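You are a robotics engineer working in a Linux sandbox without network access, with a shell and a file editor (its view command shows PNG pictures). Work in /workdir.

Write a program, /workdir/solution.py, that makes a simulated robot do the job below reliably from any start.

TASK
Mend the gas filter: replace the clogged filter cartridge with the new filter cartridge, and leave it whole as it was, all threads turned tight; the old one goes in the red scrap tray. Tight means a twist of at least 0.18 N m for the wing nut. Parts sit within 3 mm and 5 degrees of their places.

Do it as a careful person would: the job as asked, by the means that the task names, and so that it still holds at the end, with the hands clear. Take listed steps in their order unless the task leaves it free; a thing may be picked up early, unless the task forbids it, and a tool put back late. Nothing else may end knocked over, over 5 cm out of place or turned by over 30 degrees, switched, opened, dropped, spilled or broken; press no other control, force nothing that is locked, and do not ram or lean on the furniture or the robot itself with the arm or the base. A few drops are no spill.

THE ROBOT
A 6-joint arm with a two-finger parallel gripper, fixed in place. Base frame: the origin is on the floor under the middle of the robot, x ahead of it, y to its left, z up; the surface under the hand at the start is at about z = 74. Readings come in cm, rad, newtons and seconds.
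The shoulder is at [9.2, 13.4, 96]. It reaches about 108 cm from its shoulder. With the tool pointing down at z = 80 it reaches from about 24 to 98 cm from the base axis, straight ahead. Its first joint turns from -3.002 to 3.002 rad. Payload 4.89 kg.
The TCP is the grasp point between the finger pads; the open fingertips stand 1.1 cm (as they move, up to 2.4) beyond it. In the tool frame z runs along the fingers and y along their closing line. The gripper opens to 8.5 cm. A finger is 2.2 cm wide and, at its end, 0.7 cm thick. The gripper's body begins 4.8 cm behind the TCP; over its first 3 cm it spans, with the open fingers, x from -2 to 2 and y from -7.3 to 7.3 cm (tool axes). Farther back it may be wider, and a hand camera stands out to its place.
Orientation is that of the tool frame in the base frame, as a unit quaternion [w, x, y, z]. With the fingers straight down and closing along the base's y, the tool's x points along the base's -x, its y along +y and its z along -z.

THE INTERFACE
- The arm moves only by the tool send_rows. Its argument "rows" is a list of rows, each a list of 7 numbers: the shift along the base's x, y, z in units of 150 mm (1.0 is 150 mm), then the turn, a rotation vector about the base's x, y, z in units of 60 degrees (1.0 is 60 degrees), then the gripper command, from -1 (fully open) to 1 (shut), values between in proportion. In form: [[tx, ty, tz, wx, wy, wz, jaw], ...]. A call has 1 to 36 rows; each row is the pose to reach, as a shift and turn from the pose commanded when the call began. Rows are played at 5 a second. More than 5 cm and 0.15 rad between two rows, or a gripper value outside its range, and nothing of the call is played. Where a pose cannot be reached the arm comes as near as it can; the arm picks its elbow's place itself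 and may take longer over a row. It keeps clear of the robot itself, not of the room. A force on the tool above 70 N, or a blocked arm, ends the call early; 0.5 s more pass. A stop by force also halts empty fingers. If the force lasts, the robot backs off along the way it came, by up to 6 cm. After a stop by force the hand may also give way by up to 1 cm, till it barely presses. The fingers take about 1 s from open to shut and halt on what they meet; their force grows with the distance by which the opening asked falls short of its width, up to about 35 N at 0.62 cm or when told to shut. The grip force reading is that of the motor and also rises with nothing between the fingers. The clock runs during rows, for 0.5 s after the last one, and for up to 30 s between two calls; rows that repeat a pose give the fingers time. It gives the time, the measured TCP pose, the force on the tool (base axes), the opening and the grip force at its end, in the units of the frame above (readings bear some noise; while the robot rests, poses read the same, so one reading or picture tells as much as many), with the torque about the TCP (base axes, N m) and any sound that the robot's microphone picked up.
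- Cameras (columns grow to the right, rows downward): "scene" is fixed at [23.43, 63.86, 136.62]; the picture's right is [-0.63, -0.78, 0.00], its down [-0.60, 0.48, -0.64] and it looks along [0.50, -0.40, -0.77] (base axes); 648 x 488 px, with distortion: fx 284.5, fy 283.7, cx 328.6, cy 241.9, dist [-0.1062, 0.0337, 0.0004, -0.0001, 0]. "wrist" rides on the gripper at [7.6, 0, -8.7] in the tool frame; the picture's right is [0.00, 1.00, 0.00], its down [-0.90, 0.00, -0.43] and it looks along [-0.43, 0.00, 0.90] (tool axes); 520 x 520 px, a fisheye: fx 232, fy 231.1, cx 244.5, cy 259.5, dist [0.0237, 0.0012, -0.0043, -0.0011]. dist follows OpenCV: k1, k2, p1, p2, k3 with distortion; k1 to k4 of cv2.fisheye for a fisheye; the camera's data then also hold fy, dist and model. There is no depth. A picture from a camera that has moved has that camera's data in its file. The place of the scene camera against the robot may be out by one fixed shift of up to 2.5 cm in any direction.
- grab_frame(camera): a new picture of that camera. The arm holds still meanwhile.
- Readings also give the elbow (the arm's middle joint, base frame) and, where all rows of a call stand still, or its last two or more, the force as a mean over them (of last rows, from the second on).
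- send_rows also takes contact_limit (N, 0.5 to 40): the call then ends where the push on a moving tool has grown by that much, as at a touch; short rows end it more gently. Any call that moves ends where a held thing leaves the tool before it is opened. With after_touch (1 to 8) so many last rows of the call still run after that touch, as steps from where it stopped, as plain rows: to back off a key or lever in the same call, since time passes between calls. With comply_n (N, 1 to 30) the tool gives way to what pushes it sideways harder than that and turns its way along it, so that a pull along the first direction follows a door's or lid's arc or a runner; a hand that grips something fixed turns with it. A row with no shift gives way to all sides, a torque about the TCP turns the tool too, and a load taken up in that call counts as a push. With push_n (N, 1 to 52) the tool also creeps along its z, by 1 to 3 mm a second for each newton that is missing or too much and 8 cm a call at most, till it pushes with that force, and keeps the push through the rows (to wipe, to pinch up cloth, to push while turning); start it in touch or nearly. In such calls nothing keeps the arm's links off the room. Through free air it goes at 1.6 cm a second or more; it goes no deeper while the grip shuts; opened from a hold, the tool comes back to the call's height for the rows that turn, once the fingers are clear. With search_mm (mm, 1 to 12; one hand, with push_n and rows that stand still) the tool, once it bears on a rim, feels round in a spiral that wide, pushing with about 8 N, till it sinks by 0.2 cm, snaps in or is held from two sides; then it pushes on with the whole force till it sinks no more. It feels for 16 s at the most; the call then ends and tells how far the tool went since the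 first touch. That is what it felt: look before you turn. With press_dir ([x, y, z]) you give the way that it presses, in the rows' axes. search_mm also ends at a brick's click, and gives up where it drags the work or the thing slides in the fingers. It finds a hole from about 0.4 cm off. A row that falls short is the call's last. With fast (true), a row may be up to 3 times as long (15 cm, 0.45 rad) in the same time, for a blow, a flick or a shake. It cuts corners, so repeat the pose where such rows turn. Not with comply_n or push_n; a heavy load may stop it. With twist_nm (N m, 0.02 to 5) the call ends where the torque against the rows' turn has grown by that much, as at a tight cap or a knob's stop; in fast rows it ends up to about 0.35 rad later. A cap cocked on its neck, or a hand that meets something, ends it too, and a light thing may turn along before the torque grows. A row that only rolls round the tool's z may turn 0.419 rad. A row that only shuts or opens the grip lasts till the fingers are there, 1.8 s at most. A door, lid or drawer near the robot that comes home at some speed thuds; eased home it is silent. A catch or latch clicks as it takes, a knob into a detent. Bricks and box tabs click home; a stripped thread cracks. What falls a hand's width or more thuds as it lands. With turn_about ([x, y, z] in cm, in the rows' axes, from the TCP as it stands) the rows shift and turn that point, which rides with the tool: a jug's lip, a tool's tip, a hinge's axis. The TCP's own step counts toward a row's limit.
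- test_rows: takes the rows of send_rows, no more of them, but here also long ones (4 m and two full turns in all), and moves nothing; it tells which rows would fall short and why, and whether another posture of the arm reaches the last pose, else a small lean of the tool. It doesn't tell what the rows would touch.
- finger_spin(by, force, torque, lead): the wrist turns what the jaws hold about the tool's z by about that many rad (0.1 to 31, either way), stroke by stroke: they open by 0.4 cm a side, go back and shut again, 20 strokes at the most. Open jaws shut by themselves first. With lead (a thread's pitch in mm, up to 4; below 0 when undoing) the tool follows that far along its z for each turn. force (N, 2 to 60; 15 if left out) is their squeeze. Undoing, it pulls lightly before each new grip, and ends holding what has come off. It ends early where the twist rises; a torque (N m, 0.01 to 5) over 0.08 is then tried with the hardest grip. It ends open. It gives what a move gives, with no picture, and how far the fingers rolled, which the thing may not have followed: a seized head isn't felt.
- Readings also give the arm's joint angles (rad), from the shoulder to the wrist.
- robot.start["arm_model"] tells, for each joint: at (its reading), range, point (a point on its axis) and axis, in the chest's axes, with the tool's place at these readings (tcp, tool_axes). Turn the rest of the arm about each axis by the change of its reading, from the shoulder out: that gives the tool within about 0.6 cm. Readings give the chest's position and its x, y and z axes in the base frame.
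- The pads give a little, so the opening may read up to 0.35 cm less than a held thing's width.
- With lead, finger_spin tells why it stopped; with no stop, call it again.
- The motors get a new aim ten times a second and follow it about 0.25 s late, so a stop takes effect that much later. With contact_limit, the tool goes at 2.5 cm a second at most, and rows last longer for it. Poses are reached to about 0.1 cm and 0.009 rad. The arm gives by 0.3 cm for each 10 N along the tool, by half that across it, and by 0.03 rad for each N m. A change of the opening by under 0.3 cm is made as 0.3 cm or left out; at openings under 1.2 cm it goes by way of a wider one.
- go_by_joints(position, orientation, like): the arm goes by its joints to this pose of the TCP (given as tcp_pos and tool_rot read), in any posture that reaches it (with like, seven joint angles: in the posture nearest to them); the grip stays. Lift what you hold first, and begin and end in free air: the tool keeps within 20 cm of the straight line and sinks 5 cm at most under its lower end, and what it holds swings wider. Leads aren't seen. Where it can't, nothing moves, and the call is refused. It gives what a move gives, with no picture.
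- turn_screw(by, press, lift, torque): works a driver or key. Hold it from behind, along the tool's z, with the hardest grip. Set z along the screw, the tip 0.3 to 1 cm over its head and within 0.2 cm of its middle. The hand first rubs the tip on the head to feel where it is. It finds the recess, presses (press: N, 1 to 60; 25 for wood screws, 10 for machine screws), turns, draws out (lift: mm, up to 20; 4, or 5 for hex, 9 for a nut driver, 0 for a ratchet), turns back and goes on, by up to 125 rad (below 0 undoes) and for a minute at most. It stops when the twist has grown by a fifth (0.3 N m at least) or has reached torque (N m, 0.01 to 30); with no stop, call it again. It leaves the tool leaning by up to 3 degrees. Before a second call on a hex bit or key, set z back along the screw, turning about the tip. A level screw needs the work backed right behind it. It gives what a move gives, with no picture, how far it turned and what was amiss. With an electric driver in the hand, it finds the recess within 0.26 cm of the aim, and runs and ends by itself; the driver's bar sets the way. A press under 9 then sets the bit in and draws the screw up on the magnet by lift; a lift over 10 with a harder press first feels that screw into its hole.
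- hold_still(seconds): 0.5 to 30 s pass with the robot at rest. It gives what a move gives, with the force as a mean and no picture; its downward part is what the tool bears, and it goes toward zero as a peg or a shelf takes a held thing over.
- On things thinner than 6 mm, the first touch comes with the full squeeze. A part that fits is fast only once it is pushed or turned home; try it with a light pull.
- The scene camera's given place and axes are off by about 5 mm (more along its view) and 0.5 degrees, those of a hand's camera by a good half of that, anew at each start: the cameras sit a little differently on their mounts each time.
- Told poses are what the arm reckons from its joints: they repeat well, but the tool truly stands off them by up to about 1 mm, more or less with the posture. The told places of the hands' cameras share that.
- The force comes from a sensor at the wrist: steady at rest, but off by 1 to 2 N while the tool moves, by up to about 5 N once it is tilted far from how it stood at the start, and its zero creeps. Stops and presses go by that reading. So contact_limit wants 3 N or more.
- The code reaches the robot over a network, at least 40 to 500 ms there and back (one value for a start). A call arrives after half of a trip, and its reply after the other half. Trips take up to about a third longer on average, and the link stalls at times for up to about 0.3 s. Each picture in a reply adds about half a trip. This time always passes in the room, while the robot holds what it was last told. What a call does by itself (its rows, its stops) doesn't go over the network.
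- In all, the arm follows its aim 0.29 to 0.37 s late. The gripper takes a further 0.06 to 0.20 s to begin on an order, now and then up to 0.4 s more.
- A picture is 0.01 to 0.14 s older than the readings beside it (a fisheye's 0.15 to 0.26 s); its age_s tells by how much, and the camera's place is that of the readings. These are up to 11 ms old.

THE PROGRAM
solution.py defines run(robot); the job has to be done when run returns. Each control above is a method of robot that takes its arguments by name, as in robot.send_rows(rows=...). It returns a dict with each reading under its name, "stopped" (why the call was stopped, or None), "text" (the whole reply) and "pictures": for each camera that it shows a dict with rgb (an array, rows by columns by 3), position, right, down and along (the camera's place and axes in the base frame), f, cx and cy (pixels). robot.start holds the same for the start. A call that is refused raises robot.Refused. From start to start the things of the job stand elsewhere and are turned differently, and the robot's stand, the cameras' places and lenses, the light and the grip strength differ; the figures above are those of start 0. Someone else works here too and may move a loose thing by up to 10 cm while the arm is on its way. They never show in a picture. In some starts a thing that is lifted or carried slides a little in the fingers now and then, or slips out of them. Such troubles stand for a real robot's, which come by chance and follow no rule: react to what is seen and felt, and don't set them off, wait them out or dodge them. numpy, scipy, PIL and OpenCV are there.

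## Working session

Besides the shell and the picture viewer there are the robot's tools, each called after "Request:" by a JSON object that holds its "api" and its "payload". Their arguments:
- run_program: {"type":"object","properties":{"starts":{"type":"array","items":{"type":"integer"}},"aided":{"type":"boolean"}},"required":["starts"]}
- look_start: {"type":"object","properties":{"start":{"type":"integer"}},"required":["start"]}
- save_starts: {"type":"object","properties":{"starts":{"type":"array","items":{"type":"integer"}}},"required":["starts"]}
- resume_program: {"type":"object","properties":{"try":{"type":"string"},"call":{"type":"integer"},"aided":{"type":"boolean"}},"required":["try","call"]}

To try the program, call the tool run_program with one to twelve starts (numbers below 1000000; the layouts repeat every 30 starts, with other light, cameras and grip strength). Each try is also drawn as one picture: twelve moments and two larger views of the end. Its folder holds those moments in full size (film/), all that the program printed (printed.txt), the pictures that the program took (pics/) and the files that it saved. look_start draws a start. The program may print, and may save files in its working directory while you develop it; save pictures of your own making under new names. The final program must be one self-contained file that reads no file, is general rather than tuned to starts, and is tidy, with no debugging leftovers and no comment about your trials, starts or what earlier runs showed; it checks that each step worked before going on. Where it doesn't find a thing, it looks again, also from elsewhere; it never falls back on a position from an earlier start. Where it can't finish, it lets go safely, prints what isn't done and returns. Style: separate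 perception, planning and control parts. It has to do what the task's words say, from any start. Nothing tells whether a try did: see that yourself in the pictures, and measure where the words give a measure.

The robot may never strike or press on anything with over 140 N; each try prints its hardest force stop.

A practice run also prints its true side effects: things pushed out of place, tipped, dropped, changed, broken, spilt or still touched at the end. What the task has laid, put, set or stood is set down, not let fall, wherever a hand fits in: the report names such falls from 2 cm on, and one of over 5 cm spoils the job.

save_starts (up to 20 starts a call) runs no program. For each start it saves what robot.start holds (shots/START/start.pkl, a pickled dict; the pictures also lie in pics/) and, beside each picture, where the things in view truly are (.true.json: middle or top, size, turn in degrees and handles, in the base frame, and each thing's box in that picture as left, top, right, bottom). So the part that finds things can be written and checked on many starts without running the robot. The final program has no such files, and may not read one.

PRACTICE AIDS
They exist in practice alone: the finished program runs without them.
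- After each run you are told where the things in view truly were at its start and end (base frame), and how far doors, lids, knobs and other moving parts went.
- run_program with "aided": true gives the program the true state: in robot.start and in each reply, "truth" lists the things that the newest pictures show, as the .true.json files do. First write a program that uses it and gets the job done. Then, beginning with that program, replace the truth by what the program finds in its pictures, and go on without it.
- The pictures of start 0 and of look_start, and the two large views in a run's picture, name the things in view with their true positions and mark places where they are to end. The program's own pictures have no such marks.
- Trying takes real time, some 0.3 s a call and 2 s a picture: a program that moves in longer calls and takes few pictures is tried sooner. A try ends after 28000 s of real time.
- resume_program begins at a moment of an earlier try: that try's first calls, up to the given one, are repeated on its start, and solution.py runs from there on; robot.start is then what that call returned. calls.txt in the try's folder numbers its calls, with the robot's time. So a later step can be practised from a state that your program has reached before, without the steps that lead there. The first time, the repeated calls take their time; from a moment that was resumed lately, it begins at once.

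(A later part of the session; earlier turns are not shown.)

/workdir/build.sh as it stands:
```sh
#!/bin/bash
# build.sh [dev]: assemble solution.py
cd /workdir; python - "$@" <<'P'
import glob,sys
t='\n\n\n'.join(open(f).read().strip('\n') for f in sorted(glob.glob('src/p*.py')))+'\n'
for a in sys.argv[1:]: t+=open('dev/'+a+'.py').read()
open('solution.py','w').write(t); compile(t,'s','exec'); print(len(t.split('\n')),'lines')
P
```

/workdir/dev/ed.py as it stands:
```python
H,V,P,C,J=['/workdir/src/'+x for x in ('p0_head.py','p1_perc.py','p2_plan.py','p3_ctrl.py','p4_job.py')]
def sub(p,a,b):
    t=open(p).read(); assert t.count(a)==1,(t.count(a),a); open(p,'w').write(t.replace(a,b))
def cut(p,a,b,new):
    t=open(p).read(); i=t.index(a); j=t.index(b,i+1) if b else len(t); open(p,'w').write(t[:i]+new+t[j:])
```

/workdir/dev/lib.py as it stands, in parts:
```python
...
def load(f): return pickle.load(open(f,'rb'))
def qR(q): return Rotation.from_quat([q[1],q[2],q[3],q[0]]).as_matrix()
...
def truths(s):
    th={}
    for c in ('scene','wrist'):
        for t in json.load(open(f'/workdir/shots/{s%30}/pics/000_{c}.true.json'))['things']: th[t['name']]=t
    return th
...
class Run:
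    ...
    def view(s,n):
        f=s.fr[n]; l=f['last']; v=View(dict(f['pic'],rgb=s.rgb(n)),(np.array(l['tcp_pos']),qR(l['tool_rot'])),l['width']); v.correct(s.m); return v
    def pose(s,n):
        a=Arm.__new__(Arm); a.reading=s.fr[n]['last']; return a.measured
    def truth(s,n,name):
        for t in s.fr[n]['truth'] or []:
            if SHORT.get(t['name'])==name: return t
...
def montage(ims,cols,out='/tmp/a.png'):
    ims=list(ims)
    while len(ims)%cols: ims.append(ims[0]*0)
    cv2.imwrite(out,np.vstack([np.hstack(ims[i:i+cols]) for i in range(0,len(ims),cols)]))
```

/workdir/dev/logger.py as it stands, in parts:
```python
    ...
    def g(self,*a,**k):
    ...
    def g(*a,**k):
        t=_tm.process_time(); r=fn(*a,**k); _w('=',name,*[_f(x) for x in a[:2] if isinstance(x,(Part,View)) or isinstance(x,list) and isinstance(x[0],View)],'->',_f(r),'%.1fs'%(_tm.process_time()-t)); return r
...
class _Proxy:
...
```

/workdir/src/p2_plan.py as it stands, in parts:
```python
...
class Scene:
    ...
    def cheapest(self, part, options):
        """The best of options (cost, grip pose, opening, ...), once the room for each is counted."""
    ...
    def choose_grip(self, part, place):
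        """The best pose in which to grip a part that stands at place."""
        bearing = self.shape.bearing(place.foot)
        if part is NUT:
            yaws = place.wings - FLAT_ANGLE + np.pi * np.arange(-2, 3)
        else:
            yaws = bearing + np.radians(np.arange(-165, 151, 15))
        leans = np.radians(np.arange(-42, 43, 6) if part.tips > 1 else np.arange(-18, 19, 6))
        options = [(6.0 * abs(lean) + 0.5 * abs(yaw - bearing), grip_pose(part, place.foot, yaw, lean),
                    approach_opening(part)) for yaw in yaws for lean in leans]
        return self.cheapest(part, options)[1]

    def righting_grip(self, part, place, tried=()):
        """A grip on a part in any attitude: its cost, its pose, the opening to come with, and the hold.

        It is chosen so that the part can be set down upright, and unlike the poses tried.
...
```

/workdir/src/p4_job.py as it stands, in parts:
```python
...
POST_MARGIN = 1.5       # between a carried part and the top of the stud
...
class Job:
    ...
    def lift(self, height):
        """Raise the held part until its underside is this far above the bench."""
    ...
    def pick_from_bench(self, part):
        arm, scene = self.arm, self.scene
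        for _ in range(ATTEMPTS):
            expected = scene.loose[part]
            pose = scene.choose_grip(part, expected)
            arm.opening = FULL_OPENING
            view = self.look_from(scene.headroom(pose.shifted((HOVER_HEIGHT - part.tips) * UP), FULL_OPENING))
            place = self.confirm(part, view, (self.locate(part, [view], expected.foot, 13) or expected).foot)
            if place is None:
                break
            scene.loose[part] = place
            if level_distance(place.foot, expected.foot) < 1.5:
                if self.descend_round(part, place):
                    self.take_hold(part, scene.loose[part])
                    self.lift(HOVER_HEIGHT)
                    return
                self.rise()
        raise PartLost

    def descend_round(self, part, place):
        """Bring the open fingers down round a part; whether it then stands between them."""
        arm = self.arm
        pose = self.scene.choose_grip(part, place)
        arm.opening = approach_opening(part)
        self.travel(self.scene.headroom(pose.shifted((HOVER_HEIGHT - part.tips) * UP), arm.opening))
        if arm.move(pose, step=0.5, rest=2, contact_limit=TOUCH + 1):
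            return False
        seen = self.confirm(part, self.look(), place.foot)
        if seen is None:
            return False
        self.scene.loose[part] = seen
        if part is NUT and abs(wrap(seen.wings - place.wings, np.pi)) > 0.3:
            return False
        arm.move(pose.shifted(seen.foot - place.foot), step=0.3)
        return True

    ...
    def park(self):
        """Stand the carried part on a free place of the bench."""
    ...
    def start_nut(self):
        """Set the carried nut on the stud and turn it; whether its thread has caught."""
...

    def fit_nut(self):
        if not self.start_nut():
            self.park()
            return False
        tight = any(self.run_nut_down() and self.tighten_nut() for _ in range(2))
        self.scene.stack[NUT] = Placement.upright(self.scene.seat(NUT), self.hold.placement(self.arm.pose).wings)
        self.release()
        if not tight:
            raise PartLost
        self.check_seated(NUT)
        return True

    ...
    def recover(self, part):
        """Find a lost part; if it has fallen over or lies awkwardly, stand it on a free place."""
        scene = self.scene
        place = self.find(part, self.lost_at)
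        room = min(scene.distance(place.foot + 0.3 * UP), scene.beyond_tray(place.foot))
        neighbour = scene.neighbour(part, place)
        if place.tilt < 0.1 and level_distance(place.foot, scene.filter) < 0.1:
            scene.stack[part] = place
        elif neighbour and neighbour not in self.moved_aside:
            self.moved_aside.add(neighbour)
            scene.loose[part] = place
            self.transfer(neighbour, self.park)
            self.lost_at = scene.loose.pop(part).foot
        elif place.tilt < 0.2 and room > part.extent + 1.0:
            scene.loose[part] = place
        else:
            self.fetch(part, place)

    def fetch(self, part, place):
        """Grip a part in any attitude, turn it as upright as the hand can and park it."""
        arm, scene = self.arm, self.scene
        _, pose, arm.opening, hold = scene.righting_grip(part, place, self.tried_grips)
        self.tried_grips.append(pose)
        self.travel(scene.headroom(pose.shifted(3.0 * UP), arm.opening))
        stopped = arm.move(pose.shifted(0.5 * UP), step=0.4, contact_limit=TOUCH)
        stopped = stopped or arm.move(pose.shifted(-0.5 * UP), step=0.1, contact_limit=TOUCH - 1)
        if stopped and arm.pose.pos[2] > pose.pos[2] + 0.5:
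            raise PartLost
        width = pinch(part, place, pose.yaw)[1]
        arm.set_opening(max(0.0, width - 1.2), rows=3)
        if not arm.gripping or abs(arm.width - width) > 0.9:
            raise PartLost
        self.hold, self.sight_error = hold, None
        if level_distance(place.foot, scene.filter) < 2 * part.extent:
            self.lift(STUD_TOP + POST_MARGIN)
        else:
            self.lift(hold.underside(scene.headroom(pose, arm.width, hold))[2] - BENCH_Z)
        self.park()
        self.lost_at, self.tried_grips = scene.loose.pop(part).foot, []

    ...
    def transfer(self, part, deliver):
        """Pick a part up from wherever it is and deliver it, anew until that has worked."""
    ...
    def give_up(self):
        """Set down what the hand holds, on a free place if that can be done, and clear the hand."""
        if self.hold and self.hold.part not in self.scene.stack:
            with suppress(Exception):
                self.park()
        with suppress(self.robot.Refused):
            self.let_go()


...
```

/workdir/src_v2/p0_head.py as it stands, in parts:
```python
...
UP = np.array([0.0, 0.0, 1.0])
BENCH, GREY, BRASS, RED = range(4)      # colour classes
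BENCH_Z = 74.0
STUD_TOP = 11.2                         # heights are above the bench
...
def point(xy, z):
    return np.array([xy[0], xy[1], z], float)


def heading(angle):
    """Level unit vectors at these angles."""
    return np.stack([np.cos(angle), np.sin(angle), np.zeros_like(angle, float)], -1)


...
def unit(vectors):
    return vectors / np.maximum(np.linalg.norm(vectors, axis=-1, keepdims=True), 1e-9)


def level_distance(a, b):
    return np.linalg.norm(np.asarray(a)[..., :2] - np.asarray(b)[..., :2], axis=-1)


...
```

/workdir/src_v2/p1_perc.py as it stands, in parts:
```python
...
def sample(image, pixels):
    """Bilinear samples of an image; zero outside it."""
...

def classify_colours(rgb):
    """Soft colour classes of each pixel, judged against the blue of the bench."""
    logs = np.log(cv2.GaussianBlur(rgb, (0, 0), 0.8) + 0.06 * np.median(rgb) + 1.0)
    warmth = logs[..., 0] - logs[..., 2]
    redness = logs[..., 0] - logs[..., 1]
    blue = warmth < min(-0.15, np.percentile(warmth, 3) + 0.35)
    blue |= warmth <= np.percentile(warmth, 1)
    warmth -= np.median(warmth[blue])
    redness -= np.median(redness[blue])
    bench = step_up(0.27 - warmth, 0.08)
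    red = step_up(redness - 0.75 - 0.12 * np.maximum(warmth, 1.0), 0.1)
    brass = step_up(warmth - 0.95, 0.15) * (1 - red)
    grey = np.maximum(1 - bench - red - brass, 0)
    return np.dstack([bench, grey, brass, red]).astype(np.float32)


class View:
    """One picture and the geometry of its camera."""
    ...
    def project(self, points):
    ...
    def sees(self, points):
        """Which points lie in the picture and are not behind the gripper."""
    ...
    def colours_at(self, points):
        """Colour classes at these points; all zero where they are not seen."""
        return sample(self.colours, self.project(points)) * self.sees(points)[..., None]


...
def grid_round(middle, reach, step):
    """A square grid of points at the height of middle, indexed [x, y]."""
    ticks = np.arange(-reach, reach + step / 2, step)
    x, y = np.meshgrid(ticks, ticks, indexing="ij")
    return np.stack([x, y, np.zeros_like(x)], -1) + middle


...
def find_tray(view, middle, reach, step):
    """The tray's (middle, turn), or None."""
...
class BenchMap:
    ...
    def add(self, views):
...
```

View /tmp/a.png

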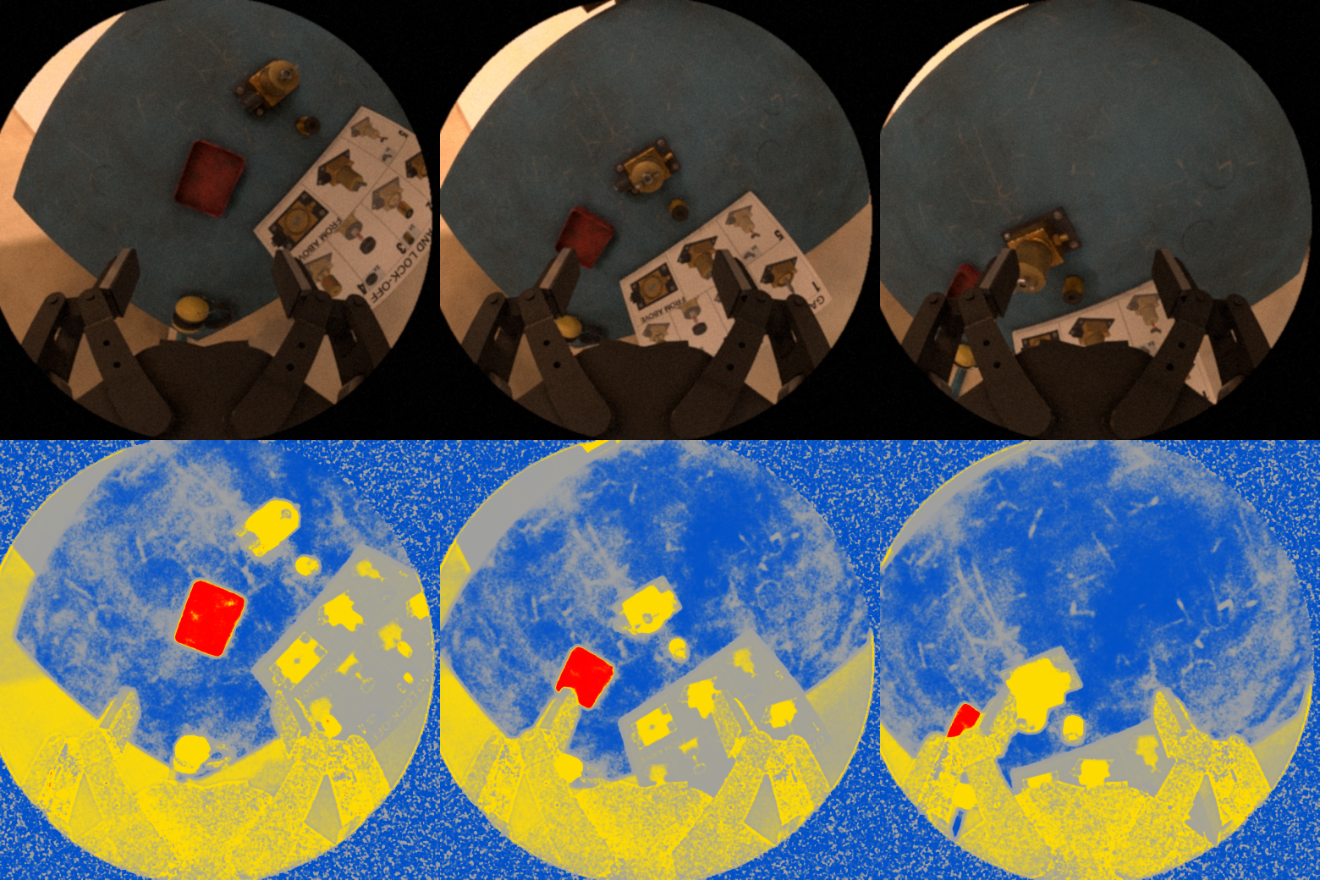

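Request:
{"api": "save_starts", "payload": {"starts": [200,201,202,203,204,205,206,207,208,209,210,211,212,213,214,215,216,217,218,219]}}

```text
shots/200: start.pkl, pics/000_scene.true.json, pics/000_wrist.true.json
shots/201: start.pkl, pics/000_scene.true.json, pics/000_wrist.true.json
shots/202: start.pkl, pics/000_scene.true.json, pics/000_wrist.true.json
shots/203: start.pkl, pics/000_scene.true.json, pics/000_wrist.true.json
shots/204: start.pkl, pics/000_scene.true.json, pics/000_wrist.true.json
shots/205: start.pkl, pics/000_scene.true.json, pics/000_wrist.true.json
shots/206: start.pkl, pics/000_scene.true.json, pics/000_wrist.true.json
shots/207: start.pkl, pics/000_scene.true.json, pics/000_wrist.true.json
shots/208: start.pkl, pics/000_scene.true.json, pics/000_wrist.true.json
shots/209: start.pkl, pics/000_scene.true.json, pics/000_wrist.true.json
shots/210: start.pkl, pics/000_scene.true.json, pics/000_wrist.true.json
shots/211: start.pkl, pics/000_scene.true.json, pics/000_wrist.true.json
shots/212: start.pkl, pics/000_scene.true.json, pics/000_wrist.true.json
shots/213: start.pkl, pics/000_scene.true.json, pics/000_wrist.true.json
shots/214: start.pkl, pics/000_scene.true.json, pics/000_wrist.true.json
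shots/215: start.pkl, pics/000_scene.true.json, pics/000_wrist.true.json
shots/216: start.pkl, pics/000_scene.true.json, pics/000_wrist.true.json
shots/217: start.pkl, pics/000_scene.true.json, pics/000_wrist.true.json
shots/218: start.pkl, pics/000_scene.true.json, pics/000_wrist.true.json
shots/219: start.pkl, pics/000_scene.true.json, pics/000_wrist.true.json
```

Request:
{"api": "save_starts", "payload": {"starts": [220,221,222,223,224,225,226,227,228,229,230,231,232,233,234,235,236,237,238,239]}}

```text
shots/220: start.pkl, pics/000_scene.true.json, pics/000_wrist.true.json
shots/221: start.pkl, pics/000_scene.true.json, pics/000_wrist.true.json
shots/222: start.pkl, pics/000_scene.true.json, pics/000_wrist.true.json
shots/223: start.pkl, pics/000_scene.true.json, pics/000_wrist.true.json
shots/224: start.pkl, pics/000_scene.true.json, pics/000_wrist.true.json
shots/225: start.pkl, pics/000_scene.true.json, pics/000_wrist.true.json
shots/226: start.pkl, pics/000_scene.true.json, pics/000_wrist.true.json
shots/227: start.pkl, pics/000_scene.true.json, pics/000_wrist.true.json
shots/228: start.pkl, pics/000_scene.true.json, pics/000_wrist.true.json
shots/229: start.pkl, pics/000_scene.true.json, pics/000_wrist.true.json
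shots/230: start.pkl, pics/000_scene.true.json, pics/000_wrist.true.json
shots/231: start.pkl, pics/000_scene.true.json, pics/000_wrist.true.json
shots/232: start.pkl, pics/000_scene.true.json, pics/000_wrist.true.json
shots/233: start.pkl, pics/000_scene.true.json, pics/000_wrist.true.json
shots/234: start.pkl, pics/000_scene.true.json, pics/000_wrist.true.json
shots/235: start.pkl, pics/000_scene.true.json, pics/000_wrist.true.json
shots/236: start.pkl, pics/000_scene.true.json, pics/000_wrist.true.json
shots/237: start.pkl, pics/000_scene.true.json, pics/000_wrist.true.json
shots/238: start.pkl, pics/000_scene.true.json, pics/000_wrist.true.json
shots/239: start.pkl, pics/000_scene.true.json, pics/000_wrist.true.json
```

```bash
cd /workdir && cat > dev/t_col.py <<'P'
from lib import *
def raw(rgb):
    rgb=rgb.astype(np.float32); logs=np.log(cv2.GaussianBlur(rgb,(0,0),0.8)+0.06*np.median(rgb)+1.0); return np.dstack([logs[...,0]-logs[...,2],logs[...,0]-logs[...,1]])
def ring(c,r,n=40): return c+r*heading(np.linspace(0,6.28,n))
out=[]; seen=set()
for d in sorted(glob.glob('/workdir/runs/02[2-5]_*')+glob.glob('/workdir/runs/01[5-9]_*')):
    R=Run(d.split('/')[-1])
    if R.start in seen: continue
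    seen.add(R.start); ws=[n for n in R.fr if R.fr[n]['cam']=='wrist']
    def at(n,pts,v=None):
        v=v or R.view(n); s=v.sees(pts); return sample(raw(R.rgb(n)),v.project(pts))[s], v.colours_at(pts)[s]
    n=ws[1]; v=R.view(n); g=grid_round(R.filter,22,0.7).reshape(-1,3); tr=R.truth(n,'tray') or R.truth(ws[0],'tray'); nw=R.truth(n,'new') or R.truth(ws[0],'new')
    b=R.filter*[1,1,0]; g=g[(level_distance(g,R.filter)>12)&(level_distance(g,tr['centre'])>11)&(level_distance(g,nw['centre'])>5)&((g-R.filter)@unit(b)<-2)&(g[:,0]>30)]
    w,c=at(n,g,v); ref=np.median(w,0); row=[R.start,np.median(R.rgb(n)),ref[0],*(np.percentile(w[:,0],[3,97])-ref[0]),(c[:,BENCH]>.5).mean()]
    for p,r,h,cl in (('new',1.3,2.2,GREY),('bowl',2.0,2.95,BRASS)):
        w,c=at(n,ring(np.array((nw if p=='new' else R.truth(n,p))['centre'])+h*UP,r),v); row+=[np.median(w[:,0])-ref[0] if len(w) else np.nan,c[:,cl].mean() if len(w) else np.nan]
    out.append(row)
out=np.array(out); np.set_printoptions(suppress=True,linewidth=150)
print('start level ref lo hi benchOK grey greyOK brass brassOK',len(out))
print(out[np.argsort(-out[:,2])][[0,1,2,3,4,5,6,7,-3,-2,-1]].round(2)); print(np.nanpercentile(out,[0,10,50,90,100],axis=0).round(2))
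P
dev/py dev/t_col.py
```

```text
start level ref lo hi benchOK grey greyOK brass brassOK 63
[[88.   50.    0.05 -0.11  0.12  0.67  0.71  0.46  1.15  0.95]
 [80.   60.   -0.18 -0.09  0.1   1.    0.46  0.98  1.13  0.84]
 [94.   56.   -0.21 -0.11  0.11  1.    0.43  0.98  1.12  0.84]
 [92.   65.   -0.24 -0.11  0.1   1.    0.52  0.98  1.06  0.72]
 [13.   50.   -0.24 -0.11  0.11  1.    0.5   0.99  1.17  0.86]
 [85.   65.   -0.26 -0.1   0.1   1.    0.51  0.96  1.1   0.8 ]
 [11.   72.   -0.27 -0.11  0.45  0.96   nan   nan  1.08  0.74]
 [14.   74.   -0.27 -0.11  0.11  1.    0.47  0.99  1.1   0.82]
 [61.   61.   -0.46 -0.11  0.1   1.    0.47  0.93  1.1   0.78]
 [16.   61.   -0.51 -0.08  0.1   1.    0.44  0.99  1.13  0.82]
 [89.   53.   -0.52 -0.11  0.12  1.    0.47  0.98  1.15  0.86]]
[[ 0.   50.   -0.52 -0.13  0.09  0.67  0.4   0.46  1.06  0.66]
 [ 6.4  55.2  -0.43 -0.12  0.09  1.    0.43  0.95  1.07  0.78]
 [64.   63.   -0.31 -0.1   0.1   1.    0.46  0.98  1.1   0.82]
 [88.8  76.8  -0.27 -0.06  0.11  1.    0.51  0.99  1.13  0.85]
 [95.   91.    0.05 -0.06  0.47  1.    0.71  0.99  1.17  0.95]]
```

```bash
cd /workdir && cat > dev/t_shots.py <<'P'
from lib import *
def raw(rgb):
    rgb=rgb.astype(np.float32); logs=np.log(cv2.GaussianBlur(rgb,(0,0),0.8)+0.06*np.median(rgb)+1.0); return np.dstack([logs[...,0]-logs[...,2],logs[...,0]-logs[...,1],logs.mean(2)])
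out=[]; ims={}
for d in sorted(glob.glob('/workdir/shots/*')):
    s=int(d.split('/')[-1]); st=load(d+'/start.pkl'); th=truths(s)
    F=point(th['filter bowl']['centre'],74); T=point(th['scrap']['top'],74); N=point(th['new filter cartridge']['centre'],74) if 'new filter cartridge' in th else F
    row=[s]
    for cam in('wrist','scene'):
        pic=st['pictures'][cam]; v=View(pic,(np.array(st['tcp_pos']),qR(st['tool_rot'])),8.5) if cam=='wrist' else View(pic)
        g=grid_round(F,26,0.7).reshape(-1,3); g=g[(level_distance(g,F)>13)&(level_distance(g,T)>12)&(level_distance(g,N)>6)&((g-F)@unit(F*[1,1,0])<-2)&(g[:,0]>30)&((g[:,1]<-35) if F[1]<-50 else True)]
        g=g[v.sees(g)]
        if len(g)<20: row+=[np.nan]*4; continue
        w=sample(raw(pic['rgb']),v.project(g)); c=v.colours_at(g)
        row+=[np.exp(np.median(w[:,2])),*np.median(w,0)[:2],(c[:,BENCH]>.5).mean()]
    tr=find_tray(v,point([40,0],BENCH_Z),90,1.0); row.append(level_distance(tr[0],T) if tr else -1)
    out.append(row); ims[s]=[cv2.resize(st['pictures'][c]['rgb'][:,:,::-1],z) for c,z in(('wrist',(200,200)),('scene',(260,200)))]
out=np.array(out); np.set_printoptions(suppress=True,linewidth=150)
print('start | wrist level warm red ok | scene level warm red ok | tray',len(out))
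print(np.nanpercentile(out,[0,5,50,95,100],axis=0).round(2))
z=np.nanmax(np.abs(out[:,1:9]-np.nanmedian(out[:,1:9],0))[:,[0,1,2,4,5,6]]/[12,.07,.05,12,.07,.05],1); o=np.argsort(-z)[:9]
print(out[o].round(2)); print('tray not found / far',out[(out[:,9]<0)|(out[:,9]>5)][:,[0,9]].round().tolist())
montage([np.hstack(ims[int(s)]) for s in out[o,0]],3)
P
dev/py dev/t_shots.py
```

```text
start | wrist level warm red ok | scene level warm red ok | tray 70
[[  0.    63.95  -0.51  -0.37   0.93  20.77  -0.64  -0.45   0.81   0.14]
 [  3.45  67.96  -0.49  -0.35   0.97  64.04  -0.47  -0.32   0.93   0.34]
 [204.5   87.74  -0.36  -0.27   1.    85.03  -0.37  -0.27   1.     1.62]
 [235.55 112.21  -0.27  -0.22   1.   109.3   -0.27  -0.21   1.     3.7 ]
 [239.   129.72   0.11   0.03   1.   122.07  -0.22  -0.2    1.     4.53]]
[[235.    63.97   0.11   0.03   0.93  77.75  -0.29  -0.23   1.     1.93]
 [ 16.    88.47  -0.51  -0.34   1.    20.77  -0.64  -0.45   1.     2.91]
 [ 26.   129.72  -0.38  -0.26   0.98  95.88  -0.4   -0.29   0.97   0.42]
 [ 22.   127.8   -0.4   -0.28   1.   122.07  -0.43  -0.3    1.     1.1 ]
 [220.   101.47  -0.3   -0.25   1.   121.    -0.35  -0.27   1.     3.02]
 [218.    66.8   -0.3   -0.24   1.    58.22  -0.34  -0.27   1.     1.88]
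 [210.   113.63  -0.35  -0.23   1.   111.79  -0.38  -0.26   0.99   2.25]
 [ 11.   100.73  -0.27  -0.23   0.95  93.37  -0.22  -0.2    0.96   1.66]
 [223.   113.77  -0.37  -0.28   1.   104.65  -0.38  -0.27   1.     1.53]]
tray not found / far []
```

View /tmp/a.png

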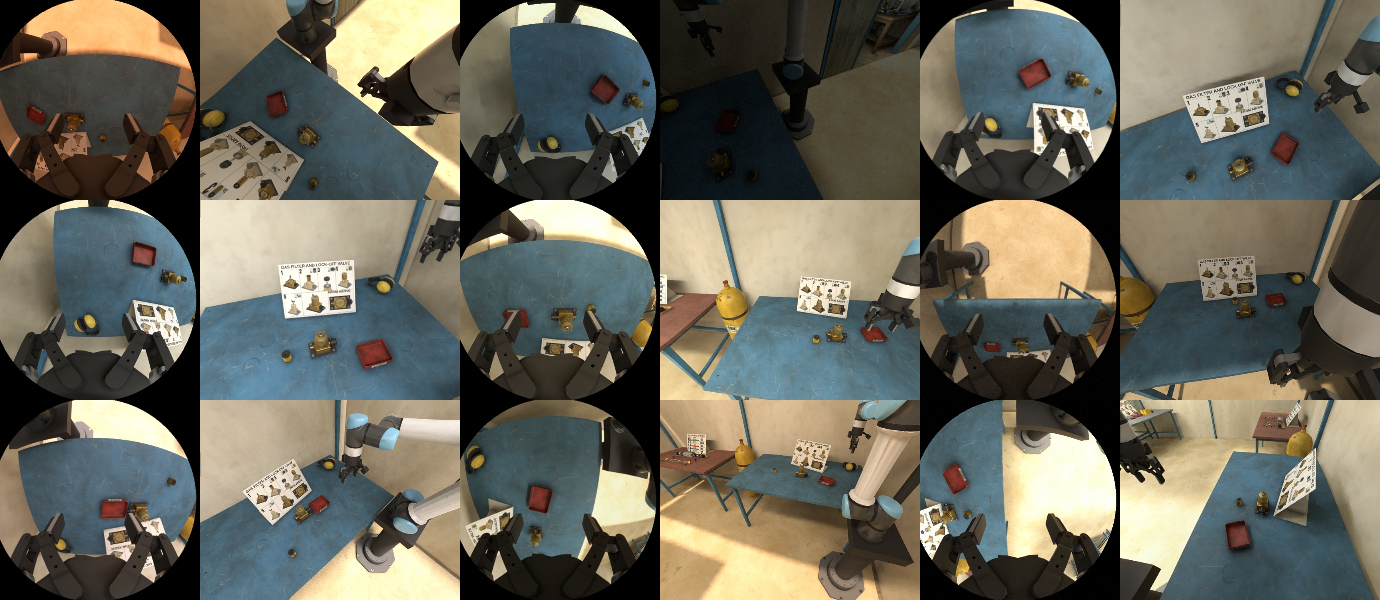

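Request:
{"api": "save_starts", "payload": {"starts": [240,241,242,243,244,245,246,247,248,249,250,251,252,253,254,255,256,257,258,259]}}

```text
shots/240: start.pkl, pics/000_scene.true.json, pics/000_wrist.true.json
shots/241: start.pkl, pics/000_scene.true.json, pics/000_wrist.true.json
shots/242: start.pkl, pics/000_scene.true.json, pics/000_wrist.true.json
shots/243: start.pkl, pics/000_scene.true.json, pics/000_wrist.true.json
shots/244: start.pkl, pics/000_scene.true.json, pics/000_wrist.true.json
shots/245: start.pkl, pics/000_scene.true.json, pics/000_wrist.true.json
shots/246: start.pkl, pics/000_scene.true.json, pics/000_wrist.true.json
shots/247: start.pkl, pics/000_scene.true.json, pics/000_wrist.true.json
shots/248: start.pkl, pics/000_scene.true.json, pics/000_wrist.true.json
shots/249: start.pkl, pics/000_scene.true.json, pics/000_wrist.true.json
shots/250: start.pkl, pics/000_scene.true.json, pics/000_wrist.true.json
shots/251: start.pkl, pics/000_scene.true.json, pics/000_wrist.true.json
shots/252: start.pkl, pics/000_scene.true.json, pics/000_wrist.true.json
shots/253: start.pkl, pics/000_scene.true.json, pics/000_wrist.true.json
shots/254: start.pkl, pics/000_scene.true.json, pics/000_wrist.true.json
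shots/255: start.pkl, pics/000_scene.true.json, pics/000_wrist.true.json
shots/256: start.pkl, pics/000_scene.true.json, pics/000_wrist.true.json
shots/257: start.pkl, pics/000_scene.true.json, pics/000_wrist.true.json
shots/258: start.pkl, pics/000_scene.true.json, pics/000_wrist.true.json
shots/259: start.pkl, pics/000_scene.true.json, pics/000_wrist.true.json
```

Request:
{"api": "save_starts", "payload": {"starts": [260,261,262,263,264,265,266,267,268,269,270,271,272,273,274,275,276,277,278,279]}}

```text
shots/260: start.pkl, pics/000_scene.true.json, pics/000_wrist.true.json
shots/261: start.pkl, pics/000_scene.true.json, pics/000_wrist.true.json
shots/262: start.pkl, pics/000_scene.true.json, pics/000_wrist.true.json
shots/263: start.pkl, pics/000_scene.true.json, pics/000_wrist.true.json
shots/264: start.pkl, pics/000_scene.true.json, pics/000_wrist.true.json
shots/265: start.pkl, pics/000_scene.true.json, pics/000_wrist.true.json
shots/266: start.pkl, pics/000_scene.true.json, pics/000_wrist.true.json
shots/267: start.pkl, pics/000_scene.true.json, pics/000_wrist.true.json
shots/268: start.pkl, pics/000_scene.true.json, pics/000_wrist.true.json
shots/269: start.pkl, pics/000_scene.true.json, pics/000_wrist.true.json
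shots/270: start.pkl, pics/000_scene.true.json, pics/000_wrist.true.json
shots/271: start.pkl, pics/000_scene.true.json, pics/000_wrist.true.json
shots/272: start.pkl, pics/000_scene.true.json, pics/000_wrist.true.json
shots/273: start.pkl, pics/000_scene.true.json, pics/000_wrist.true.json
shots/274: start.pkl, pics/000_scene.true.json, pics/000_wrist.true.json
shots/275: start.pkl, pics/000_scene.true.json, pics/000_wrist.true.json
shots/276: start.pkl, pics/000_scene.true.json, pics/000_wrist.true.json
shots/277: start.pkl, pics/000_scene.true.json, pics/000_wrist.true.json
shots/278: start.pkl, pics/000_scene.true.json, pics/000_wrist.true.json
shots/279: start.pkl, pics/000_scene.true.json, pics/000_wrist.true.json
```

Request:
{"api": "save_starts", "payload": {"starts": [280,281,282,283,284,285,286,287,288,289,290,291,292,293,294,295,296,297,298,299]}}

```text
shots/280: start.pkl, pics/000_scene.true.json, pics/000_wrist.true.json
shots/281: start.pkl, pics/000_scene.true.json, pics/000_wrist.true.json
shots/282: start.pkl, pics/000_scene.true.json, pics/000_wrist.true.json
shots/283: start.pkl, pics/000_scene.true.json, pics/000_wrist.true.json
shots/284: start.pkl, pics/000_scene.true.json, pics/000_wrist.true.json
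shots/285: start.pkl, pics/000_scene.true.json, pics/000_wrist.true.json
shots/286: start.pkl, pics/000_scene.true.json, pics/000_wrist.true.json
shots/287: start.pkl, pics/000_scene.true.json, pics/000_wrist.true.json
shots/288: start.pkl, pics/000_scene.true.json, pics/000_wrist.true.json
shots/289: start.pkl, pics/000_scene.true.json, pics/000_wrist.true.json
shots/290: start.pkl, pics/000_scene.true.json, pics/000_wrist.true.json
shots/291: start.pkl, pics/000_scene.true.json, pics/000_wrist.true.json
shots/292: start.pkl, pics/000_scene.true.json, pics/000_wrist.true.json
shots/293: start.pkl, pics/000_scene.true.json, pics/000_wrist.true.json
shots/294: start.pkl, pics/000_scene.true.json, pics/000_wrist.true.json
shots/295: start.pkl, pics/000_scene.true.json, pics/000_wrist.true.json
shots/296: start.pkl, pics/000_scene.true.json, pics/000_wrist.true.json
shots/297: start.pkl, pics/000_scene.true.json, pics/000_wrist.true.json
shots/298: start.pkl, pics/000_scene.true.json, pics/000_wrist.true.json
shots/299: start.pkl, pics/000_scene.true.json, pics/000_wrist.true.json
```

Request:
{"api": "save_starts", "payload": {"starts": [300,301,302,303,304,305,306,307,308,309,310,311,312,313,314,315,316,317,318,319]}}

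```text
shots/300: start.pkl, pics/000_scene.true.json, pics/000_wrist.true.json
shots/301: start.pkl, pics/000_scene.true.json, pics/000_wrist.true.json
shots/302: start.pkl, pics/000_scene.true.json, pics/000_wrist.true.json
shots/303: start.pkl, pics/000_scene.true.json, pics/000_wrist.true.json
shots/304: start.pkl, pics/000_scene.true.json, pics/000_wrist.true.json
shots/305: start.pkl, pics/000_scene.true.json, pics/000_wrist.true.json
shots/306: start.pkl, pics/000_scene.true.json, pics/000_wrist.true.json
shots/307: start.pkl, pics/000_scene.true.json, pics/000_wrist.true.json
shots/308: start.pkl, pics/000_scene.true.json, pics/000_wrist.true.json
shots/309: start.pkl, pics/000_scene.true.json, pics/000_wrist.true.json
shots/310: start.pkl, pics/000_scene.true.json, pics/000_wrist.true.json
shots/311: start.pkl, pics/000_scene.true.json, pics/000_wrist.true.json
shots/312: start.pkl, pics/000_scene.true.json, pics/000_wrist.true.json
shots/313: start.pkl, pics/000_scene.true.json, pics/000_wrist.true.json
shots/314: start.pkl, pics/000_scene.true.json, pics/000_wrist.true.json
shots/315: start.pkl, pics/000_scene.true.json, pics/000_wrist.true.json
shots/316: start.pkl, pics/000_scene.true.json, pics/000_wrist.true.json
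shots/317: start.pkl, pics/000_scene.true.json, pics/000_wrist.true.json
shots/318: start.pkl, pics/000_scene.true.json, pics/000_wrist.true.json
shots/319: start.pkl, pics/000_scene.true.json, pics/000_wrist.true.json
```

Request:
{"api": "save_starts", "payload": {"starts": [320,321,322,323,324,325,326,327,328,329,330,331,332,333,334,335,336,337,338,339]}}

```text
shots/320: start.pkl, pics/000_scene.true.json, pics/000_wrist.true.json
shots/321: start.pkl, pics/000_scene.true.json, pics/000_wrist.true.json
shots/322: start.pkl, pics/000_scene.true.json, pics/000_wrist.true.json
shots/323: start.pkl, pics/000_scene.true.json, pics/000_wrist.true.json
shots/324: start.pkl, pics/000_scene.true.json, pics/000_wrist.true.json
shots/325: start.pkl, pics/000_scene.true.json, pics/000_wrist.true.json
shots/326: start.pkl, pics/000_scene.true.json, pics/000_wrist.true.json
shots/327: start.pkl, pics/000_scene.true.json, pics/000_wrist.true.json
shots/328: start.pkl, pics/000_scene.true.json, pics/000_wrist.true.json
shots/329: start.pkl, pics/000_scene.true.json, pics/000_wrist.true.json
shots/330: start.pkl, pics/000_scene.true.json, pics/000_wrist.true.json
shots/331: start.pkl, pics/000_scene.true.json, pics/000_wrist.true.json
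shots/332: start.pkl, pics/000_scene.true.json, pics/000_wrist.true.json
shots/333: start.pkl, pics/000_scene.true.json, pics/000_wrist.true.json
shots/334: start.pkl, pics/000_scene.true.json, pics/000_wrist.true.json
shots/335: start.pkl, pics/000_scene.true.json, pics/000_wrist.true.json
shots/336: start.pkl, pics/000_scene.true.json, pics/000_wrist.true.json
shots/337: start.pkl, pics/000_scene.true.json, pics/000_wrist.true.json
shots/338: start.pkl, pics/000_scene.true.json, pics/000_wrist.true.json
shots/339: start.pkl, pics/000_scene.true.json, pics/000_wrist.true.json
```

Request:
{"api": "save_starts", "payload": {"starts": [340,341,342,343,344,345,346,347,348,349,350,351,352,353,354,355,356,357,358,359]}}

```text
shots/340: start.pkl, pics/000_scene.true.json, pics/000_wrist.true.json
shots/341: start.pkl, pics/000_scene.true.json, pics/000_wrist.true.json
shots/342: start.pkl, pics/000_scene.true.json, pics/000_wrist.true.json
shots/343: start.pkl, pics/000_scene.true.json, pics/000_wrist.true.json
shots/344: start.pkl, pics/000_scene.true.json, pics/000_wrist.true.json
shots/345: start.pkl, pics/000_scene.true.json, pics/000_wrist.true.json
shots/346: start.pkl, pics/000_scene.true.json, pics/000_wrist.true.json
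shots/347: start.pkl, pics/000_scene.true.json, pics/000_wrist.true.json
shots/348: start.pkl, pics/000_scene.true.json, pics/000_wrist.true.json
shots/349: start.pkl, pics/000_scene.true.json, pics/000_wrist.true.json
shots/350: start.pkl, pics/000_scene.true.json, pics/000_wrist.true.json
shots/351: start.pkl, pics/000_scene.true.json, pics/000_wrist.true.json
shots/352: start.pkl, pics/000_scene.true.json, pics/000_wrist.true.json
shots/353: start.pkl, pics/000_scene.true.json, pics/000_wrist.true.json
shots/354: start.pkl, pics/000_scene.true.json, pics/000_wrist.true.json
shots/355: start.pkl, pics/000_scene.true.json, pics/000_wrist.true.json
shots/356: start.pkl, pics/000_scene.true.json, pics/000_wrist.true.json
shots/357: start.pkl, pics/000_scene.true.json, pics/000_wrist.true.json
shots/358: start.pkl, pics/000_scene.true.json, pics/000_wrist.true.json
shots/359: start.pkl, pics/000_scene.true.json, pics/000_wrist.true.json
```

```bash
cd /workdir && sed -i 's/o=np.argsort(-z)\[:9\]/o=np.argsort(-z)[:12]/' dev/t_shots.py && dev/py dev/t_shots.py
```

```text
start | wrist level warm red ok | scene level warm red ok | tray 190
[[  0.    57.69  -0.51  -0.37   0.93  20.77  -0.64  -0.45   0.75   0.14]
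 [  9.45  67.79  -0.47  -0.33   0.97  64.6   -0.46  -0.32   0.9    0.54]
 [264.5   87.75  -0.36  -0.27   1.    84.51  -0.36  -0.27   1.     1.69]
 [349.55 117.02  -0.26  -0.21   1.   108.72  -0.27  -0.21   1.     3.74]
 [359.   136.02   0.11   0.03   1.   122.07  -0.1   -0.09   1.     8.19]]
[[235.    63.97   0.11   0.03   0.93  77.75  -0.29  -0.23   1.     1.93]
 [ 16.    88.47  -0.51  -0.34   1.    20.77  -0.64  -0.45   1.     2.91]
 [324.   136.02  -0.25  -0.21   1.    55.8   -0.28  -0.25   1.     0.45]
 [273.   113.97  -0.32  -0.25   1.    83.33  -0.1   -0.09   1.     1.34]
 [332.   130.72  -0.41  -0.27   1.   114.86  -0.44  -0.3    1.     0.91]
 [ 26.   129.72  -0.38  -0.26   0.98  95.88  -0.4   -0.29   0.97   0.42]
 [ 22.   127.8   -0.4   -0.28   1.   122.07  -0.43  -0.3    1.     1.1 ]
 [220.   101.47  -0.3   -0.25   1.   121.    -0.35  -0.27   1.     3.02]
 [287.   123.33  -0.36  -0.25   1.    90.04  -0.44  -0.3    1.     1.17]
 [293.   123.24  -0.39  -0.26   1.   112.33  -0.43  -0.28   1.     2.15]
 [283.   122.92  -0.46  -0.33   1.   101.23  -0.44  -0.3    1.     1.53]
 [253.    81.13  -0.47  -0.31   1.    76.28  -0.56  -0.36   0.8    8.19]]
tray not found / far [[253.0, 8.0], [328.0, 6.0]]
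```

View /tmp/a.png

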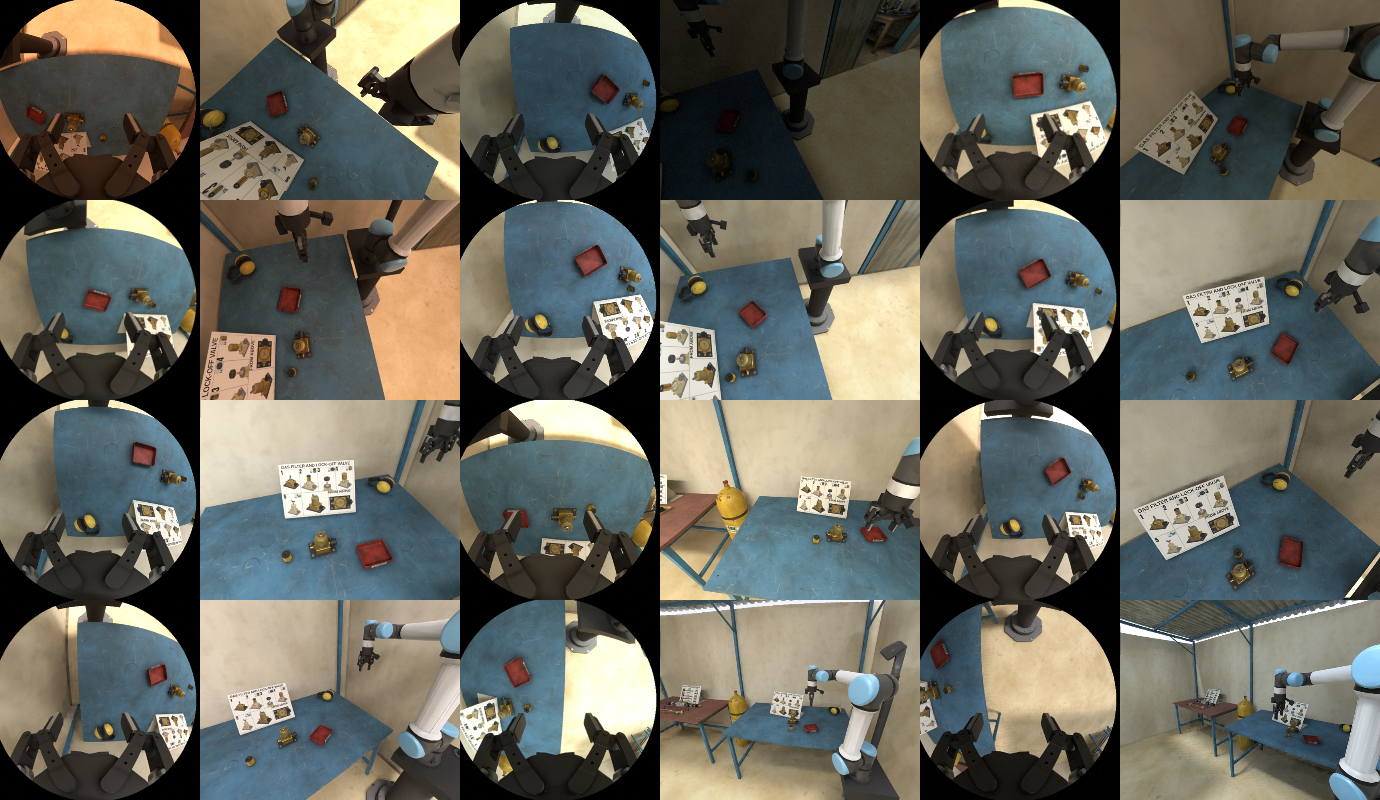

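```bash
cd /workdir && cp src/p1_perc.py /tmp/old_perc.py && dev/py - <<'P'
from ed import *
cut(V,'def classify_colours(rgb):','    warmth -= np.median','''def classify_colours(rgb):
    """Soft colour classes of each pixel, judged against the bench, which is the bluest large thing."""
    smooth, level = cv2.GaussianBlur(rgb, (0, 0), 0.8), np.median(rgb)
    logs = np.log(smooth + 0.06 * level + 1.0)
    warmth = logs[..., 0] - logs[..., 2]
    redness = logs[..., 0] - logs[..., 1]
    lit = smooth.mean(2) >= 0.4 * level
    blue = lit & (warmth < np.percentile(warmth[lit], 3) + 0.33)
''')
sub(J,'''    def fit_nut(self):
        if not self.start_nut():
''','''    def fit_nut(self):
        """Screw the carried nut home; one that is held aslant cannot be turned, and is parked for a new grip."""
        if abs(self.hold.lean) > 0.05 or not self.start_nut():
''')
sub(J,'''            with suppress(Exception):
                self.park()
''','''            with suppress(Exception):
                if level_distance(self.arm.pose.pos, self.scene.filter) < 4.0:
                    self.lift(STUD_TOP + POST_MARGIN)
                self.park()
''')
P
dev/py - <<'P'
from lib import *
new=classify_colours; g={}; exec(open('/workdir/src/p0_head.py').read()+open('/tmp/old_perc.py').read(),g); old=g['classify_colours']
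for name in ('024_start88','023_start80','024_start89','023_start73','025_start28','025_start1'):
    R=Run(name); d=[]
    for n in list(R.fr)[::max(1,len(R.fr)//60)]:
        rgb=R.rgb(n).astype(np.float32); m=rgb.mean(2)>25; d.append(((new(rgb).argmax(2)!=old(rgb).argmax(2))[m].mean(),n))
    print(name,'changed share median %.3f max %.3f at %d'%(np.median([x[0] for x in d]),*max(d)))
for s,cam in((16,'scene'),(17,'scene'),(235,'wrist'),(17,'wrist')):
    rgb=load('/workdir/shots/%d/start.pkl'%s)['pictures'][cam]['rgb'].astype(np.float32); b=cv2.erode((new(rgb)[...,0]>.9).astype(np.uint8)&(rgb.mean(2)>8),np.ones((9,9)))>0
    print(s,cam,rgb[b].mean(0).round(),'noise',(rgb-cv2.GaussianBlur(rgb,(0,0),1.5))[b].std(0).round(2))
P
dev/lg.sh 025_start22 430 460 | grep -v 'refine\|> confirm\|wing_angle' | cut -c1-150 | tail -22
```

```text
024_start88 changed share median 0.354 max 0.653 at 227
023_start80 changed share median 0.002 max 0.008 at 169
024_start89 changed share median 0.000 max 0.001 at 205
023_start73 changed share median 0.000 max 0.000 at 219
025_start28 changed share median 0.000 max 0.000 at 112
025_start1 changed share median 0.000 max 0.001 at 672
16 scene [11. 19. 24.] noise [1.84 1.85 1.85]
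17 scene [65. 82. 88.] noise [1.82 1.71 1.66]
235 wrist [65. 63. 58.] noise [1.4  1.22 1.16]
17 wrist [55. 76. 86.] noise [2.19 2.14 2.13]
 443 836.9 > find bowl [48.49 55.57 85.03]
 443 836.9 > search bowl [48.49 55.57 85.03]
 445 841.2 PIC bowl[46.9 50.6 76.7] y-10 t90 nut[47.5 45.0 75.1] y29 t0
 449 850.2 = likely_spots (V445,V447,V449) bowl -> ([47.15 50.50 74.00])
 449 850.2 > examine bowl [47.15 50.50 74.00] (V445,V447,V449)
 455 861.3 < confirm Pl([47.52 44.94 74.00] w30)
 455 861.3 = fit_silhouette (V451,V453,V455) bowl -> (Pl([46.43 47.71 76.77] w170 t89 h80),0.98)
 455 861.3 < examine (Pl([46.43 47.71 76.77] w170 t89 h80),1.79)
 455 861.3 < search Pl([46.43 47.71 76.77] w170 t89 h80)
 455 861.3 > right_way_round Pl([46.43 47.71 76.77] w170 t89 h80)
 457 863.2 = hole_contrast V457 -> -0.10
 457 863.2 < right_way_round Pl([47.45 53.52 76.87] w170 t91 h-100)
 457 863.2 < find Pl([47.45 53.52 76.87] w170 t91 h-100)
 457 863.2 > transfer nut park
 457 863.2 > pick_from_bench nut
 457 863.2 ! pick_from_bench NoWay the wing nut cannot be reached
 457 863.2 ! transfer NoWay the wing nut cannot be reached
 457 863.2 ! recover NoWay the wing nut cannot be reached
 457 863.2 ! transfer NoWay the wing nut cannot be reached
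 457 863.2 > give_up
 457 863.2 > let_go
 457 863.2 > release
```

```bash
cd /workdir && dev/py - <<'P'
from ed import *
sub(P,'''        """The best pose in which to grip a part that stands at place."""''','''        """The best pose in which to grip a part that stands at place; None if there is no room."""''')
sub(P,'''        return self.cheapest(part, options)[1]
''','''        try:
            return self.cheapest(part, options)[1]
        except NoWay:
            return None
''')
sub(J,'''            pose = scene.choose_grip(part, expected)
            arm.opening''','''            pose = scene.choose_grip(part, expected)
            if pose is None:
                break
            arm.opening''')
sub(J,'''        pose = self.scene.choose_grip(part, place)
        arm.opening''','''        pose = self.scene.choose_grip(part, place)
        if pose is None:
            raise PartLost
        arm.opening''')
cut(J,'''        neighbour = scene.neighbour(part, place)
        if place.tilt''','    def fetch(','''        if place.tilt < 0.1 and level_distance(place.foot, scene.filter) < 0.1:
            scene.stack[part] = place
        elif self.clear_neighbour(part, place):
            self.lost_at = place.foot
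        elif place.tilt < 0.2 and room > part.extent + 1.0 and scene.choose_grip(part, place):
            scene.loose[part] = place
        else:
            self.fetch(part, place)

    def clear_neighbour(self, part, place):
        """Move aside a loose part that crowds the part at place, if it can be gripped; whether one was moved."""
        scene, neighbour = self.scene, self.scene.neighbour(part, place)
        if neighbour is None or neighbour in self.moved_aside:
            return False
        self.moved_aside.add(neighbour)
        scene.loose[part] = place
        movable = scene.choose_grip(neighbour, scene.loose[neighbour]) is not None
        if movable:
            self.transfer(neighbour, self.park)
        del scene.loose[part]
        return movable

''')
P
cat > dev/degrade.py <<'E'

# ---- practice only: an underexposed wrist camera ----
_g0=_Proxy.__init__
class _Dark:
    def __init__(s,r): s.r=r; s.start=r.start; s.Refused=r.Refused; s.rng=np.random.default_rng(1); s.on=r.start['pictures']['wrist']['rgb'][200:320,200:320,0].mean()<r.start['pictures']['wrist']['rgb'][200:320,200:320,2].mean()*1.0 or _ALL
    def send_rows(s,**k): return s.r.send_rows(**k)
    def grab_frame(s,**k):
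        r=s.r.grab_frame(**k); p=r['pictures'][k['camera']]
        if k['camera']=='wrist' and s.on: p['rgb']=np.clip(255*(p['rgb']/255.)**1.3*0.3+s.rng.normal(0,1.8,p['rgb'].shape),0,255).round().astype(np.uint8)
        return r
_ALL=False
_Proxy.__init__=lambda s,r:_g0(s,_Dark(r))
E
./build.sh logger degrade
```

```text
2121 lines
```

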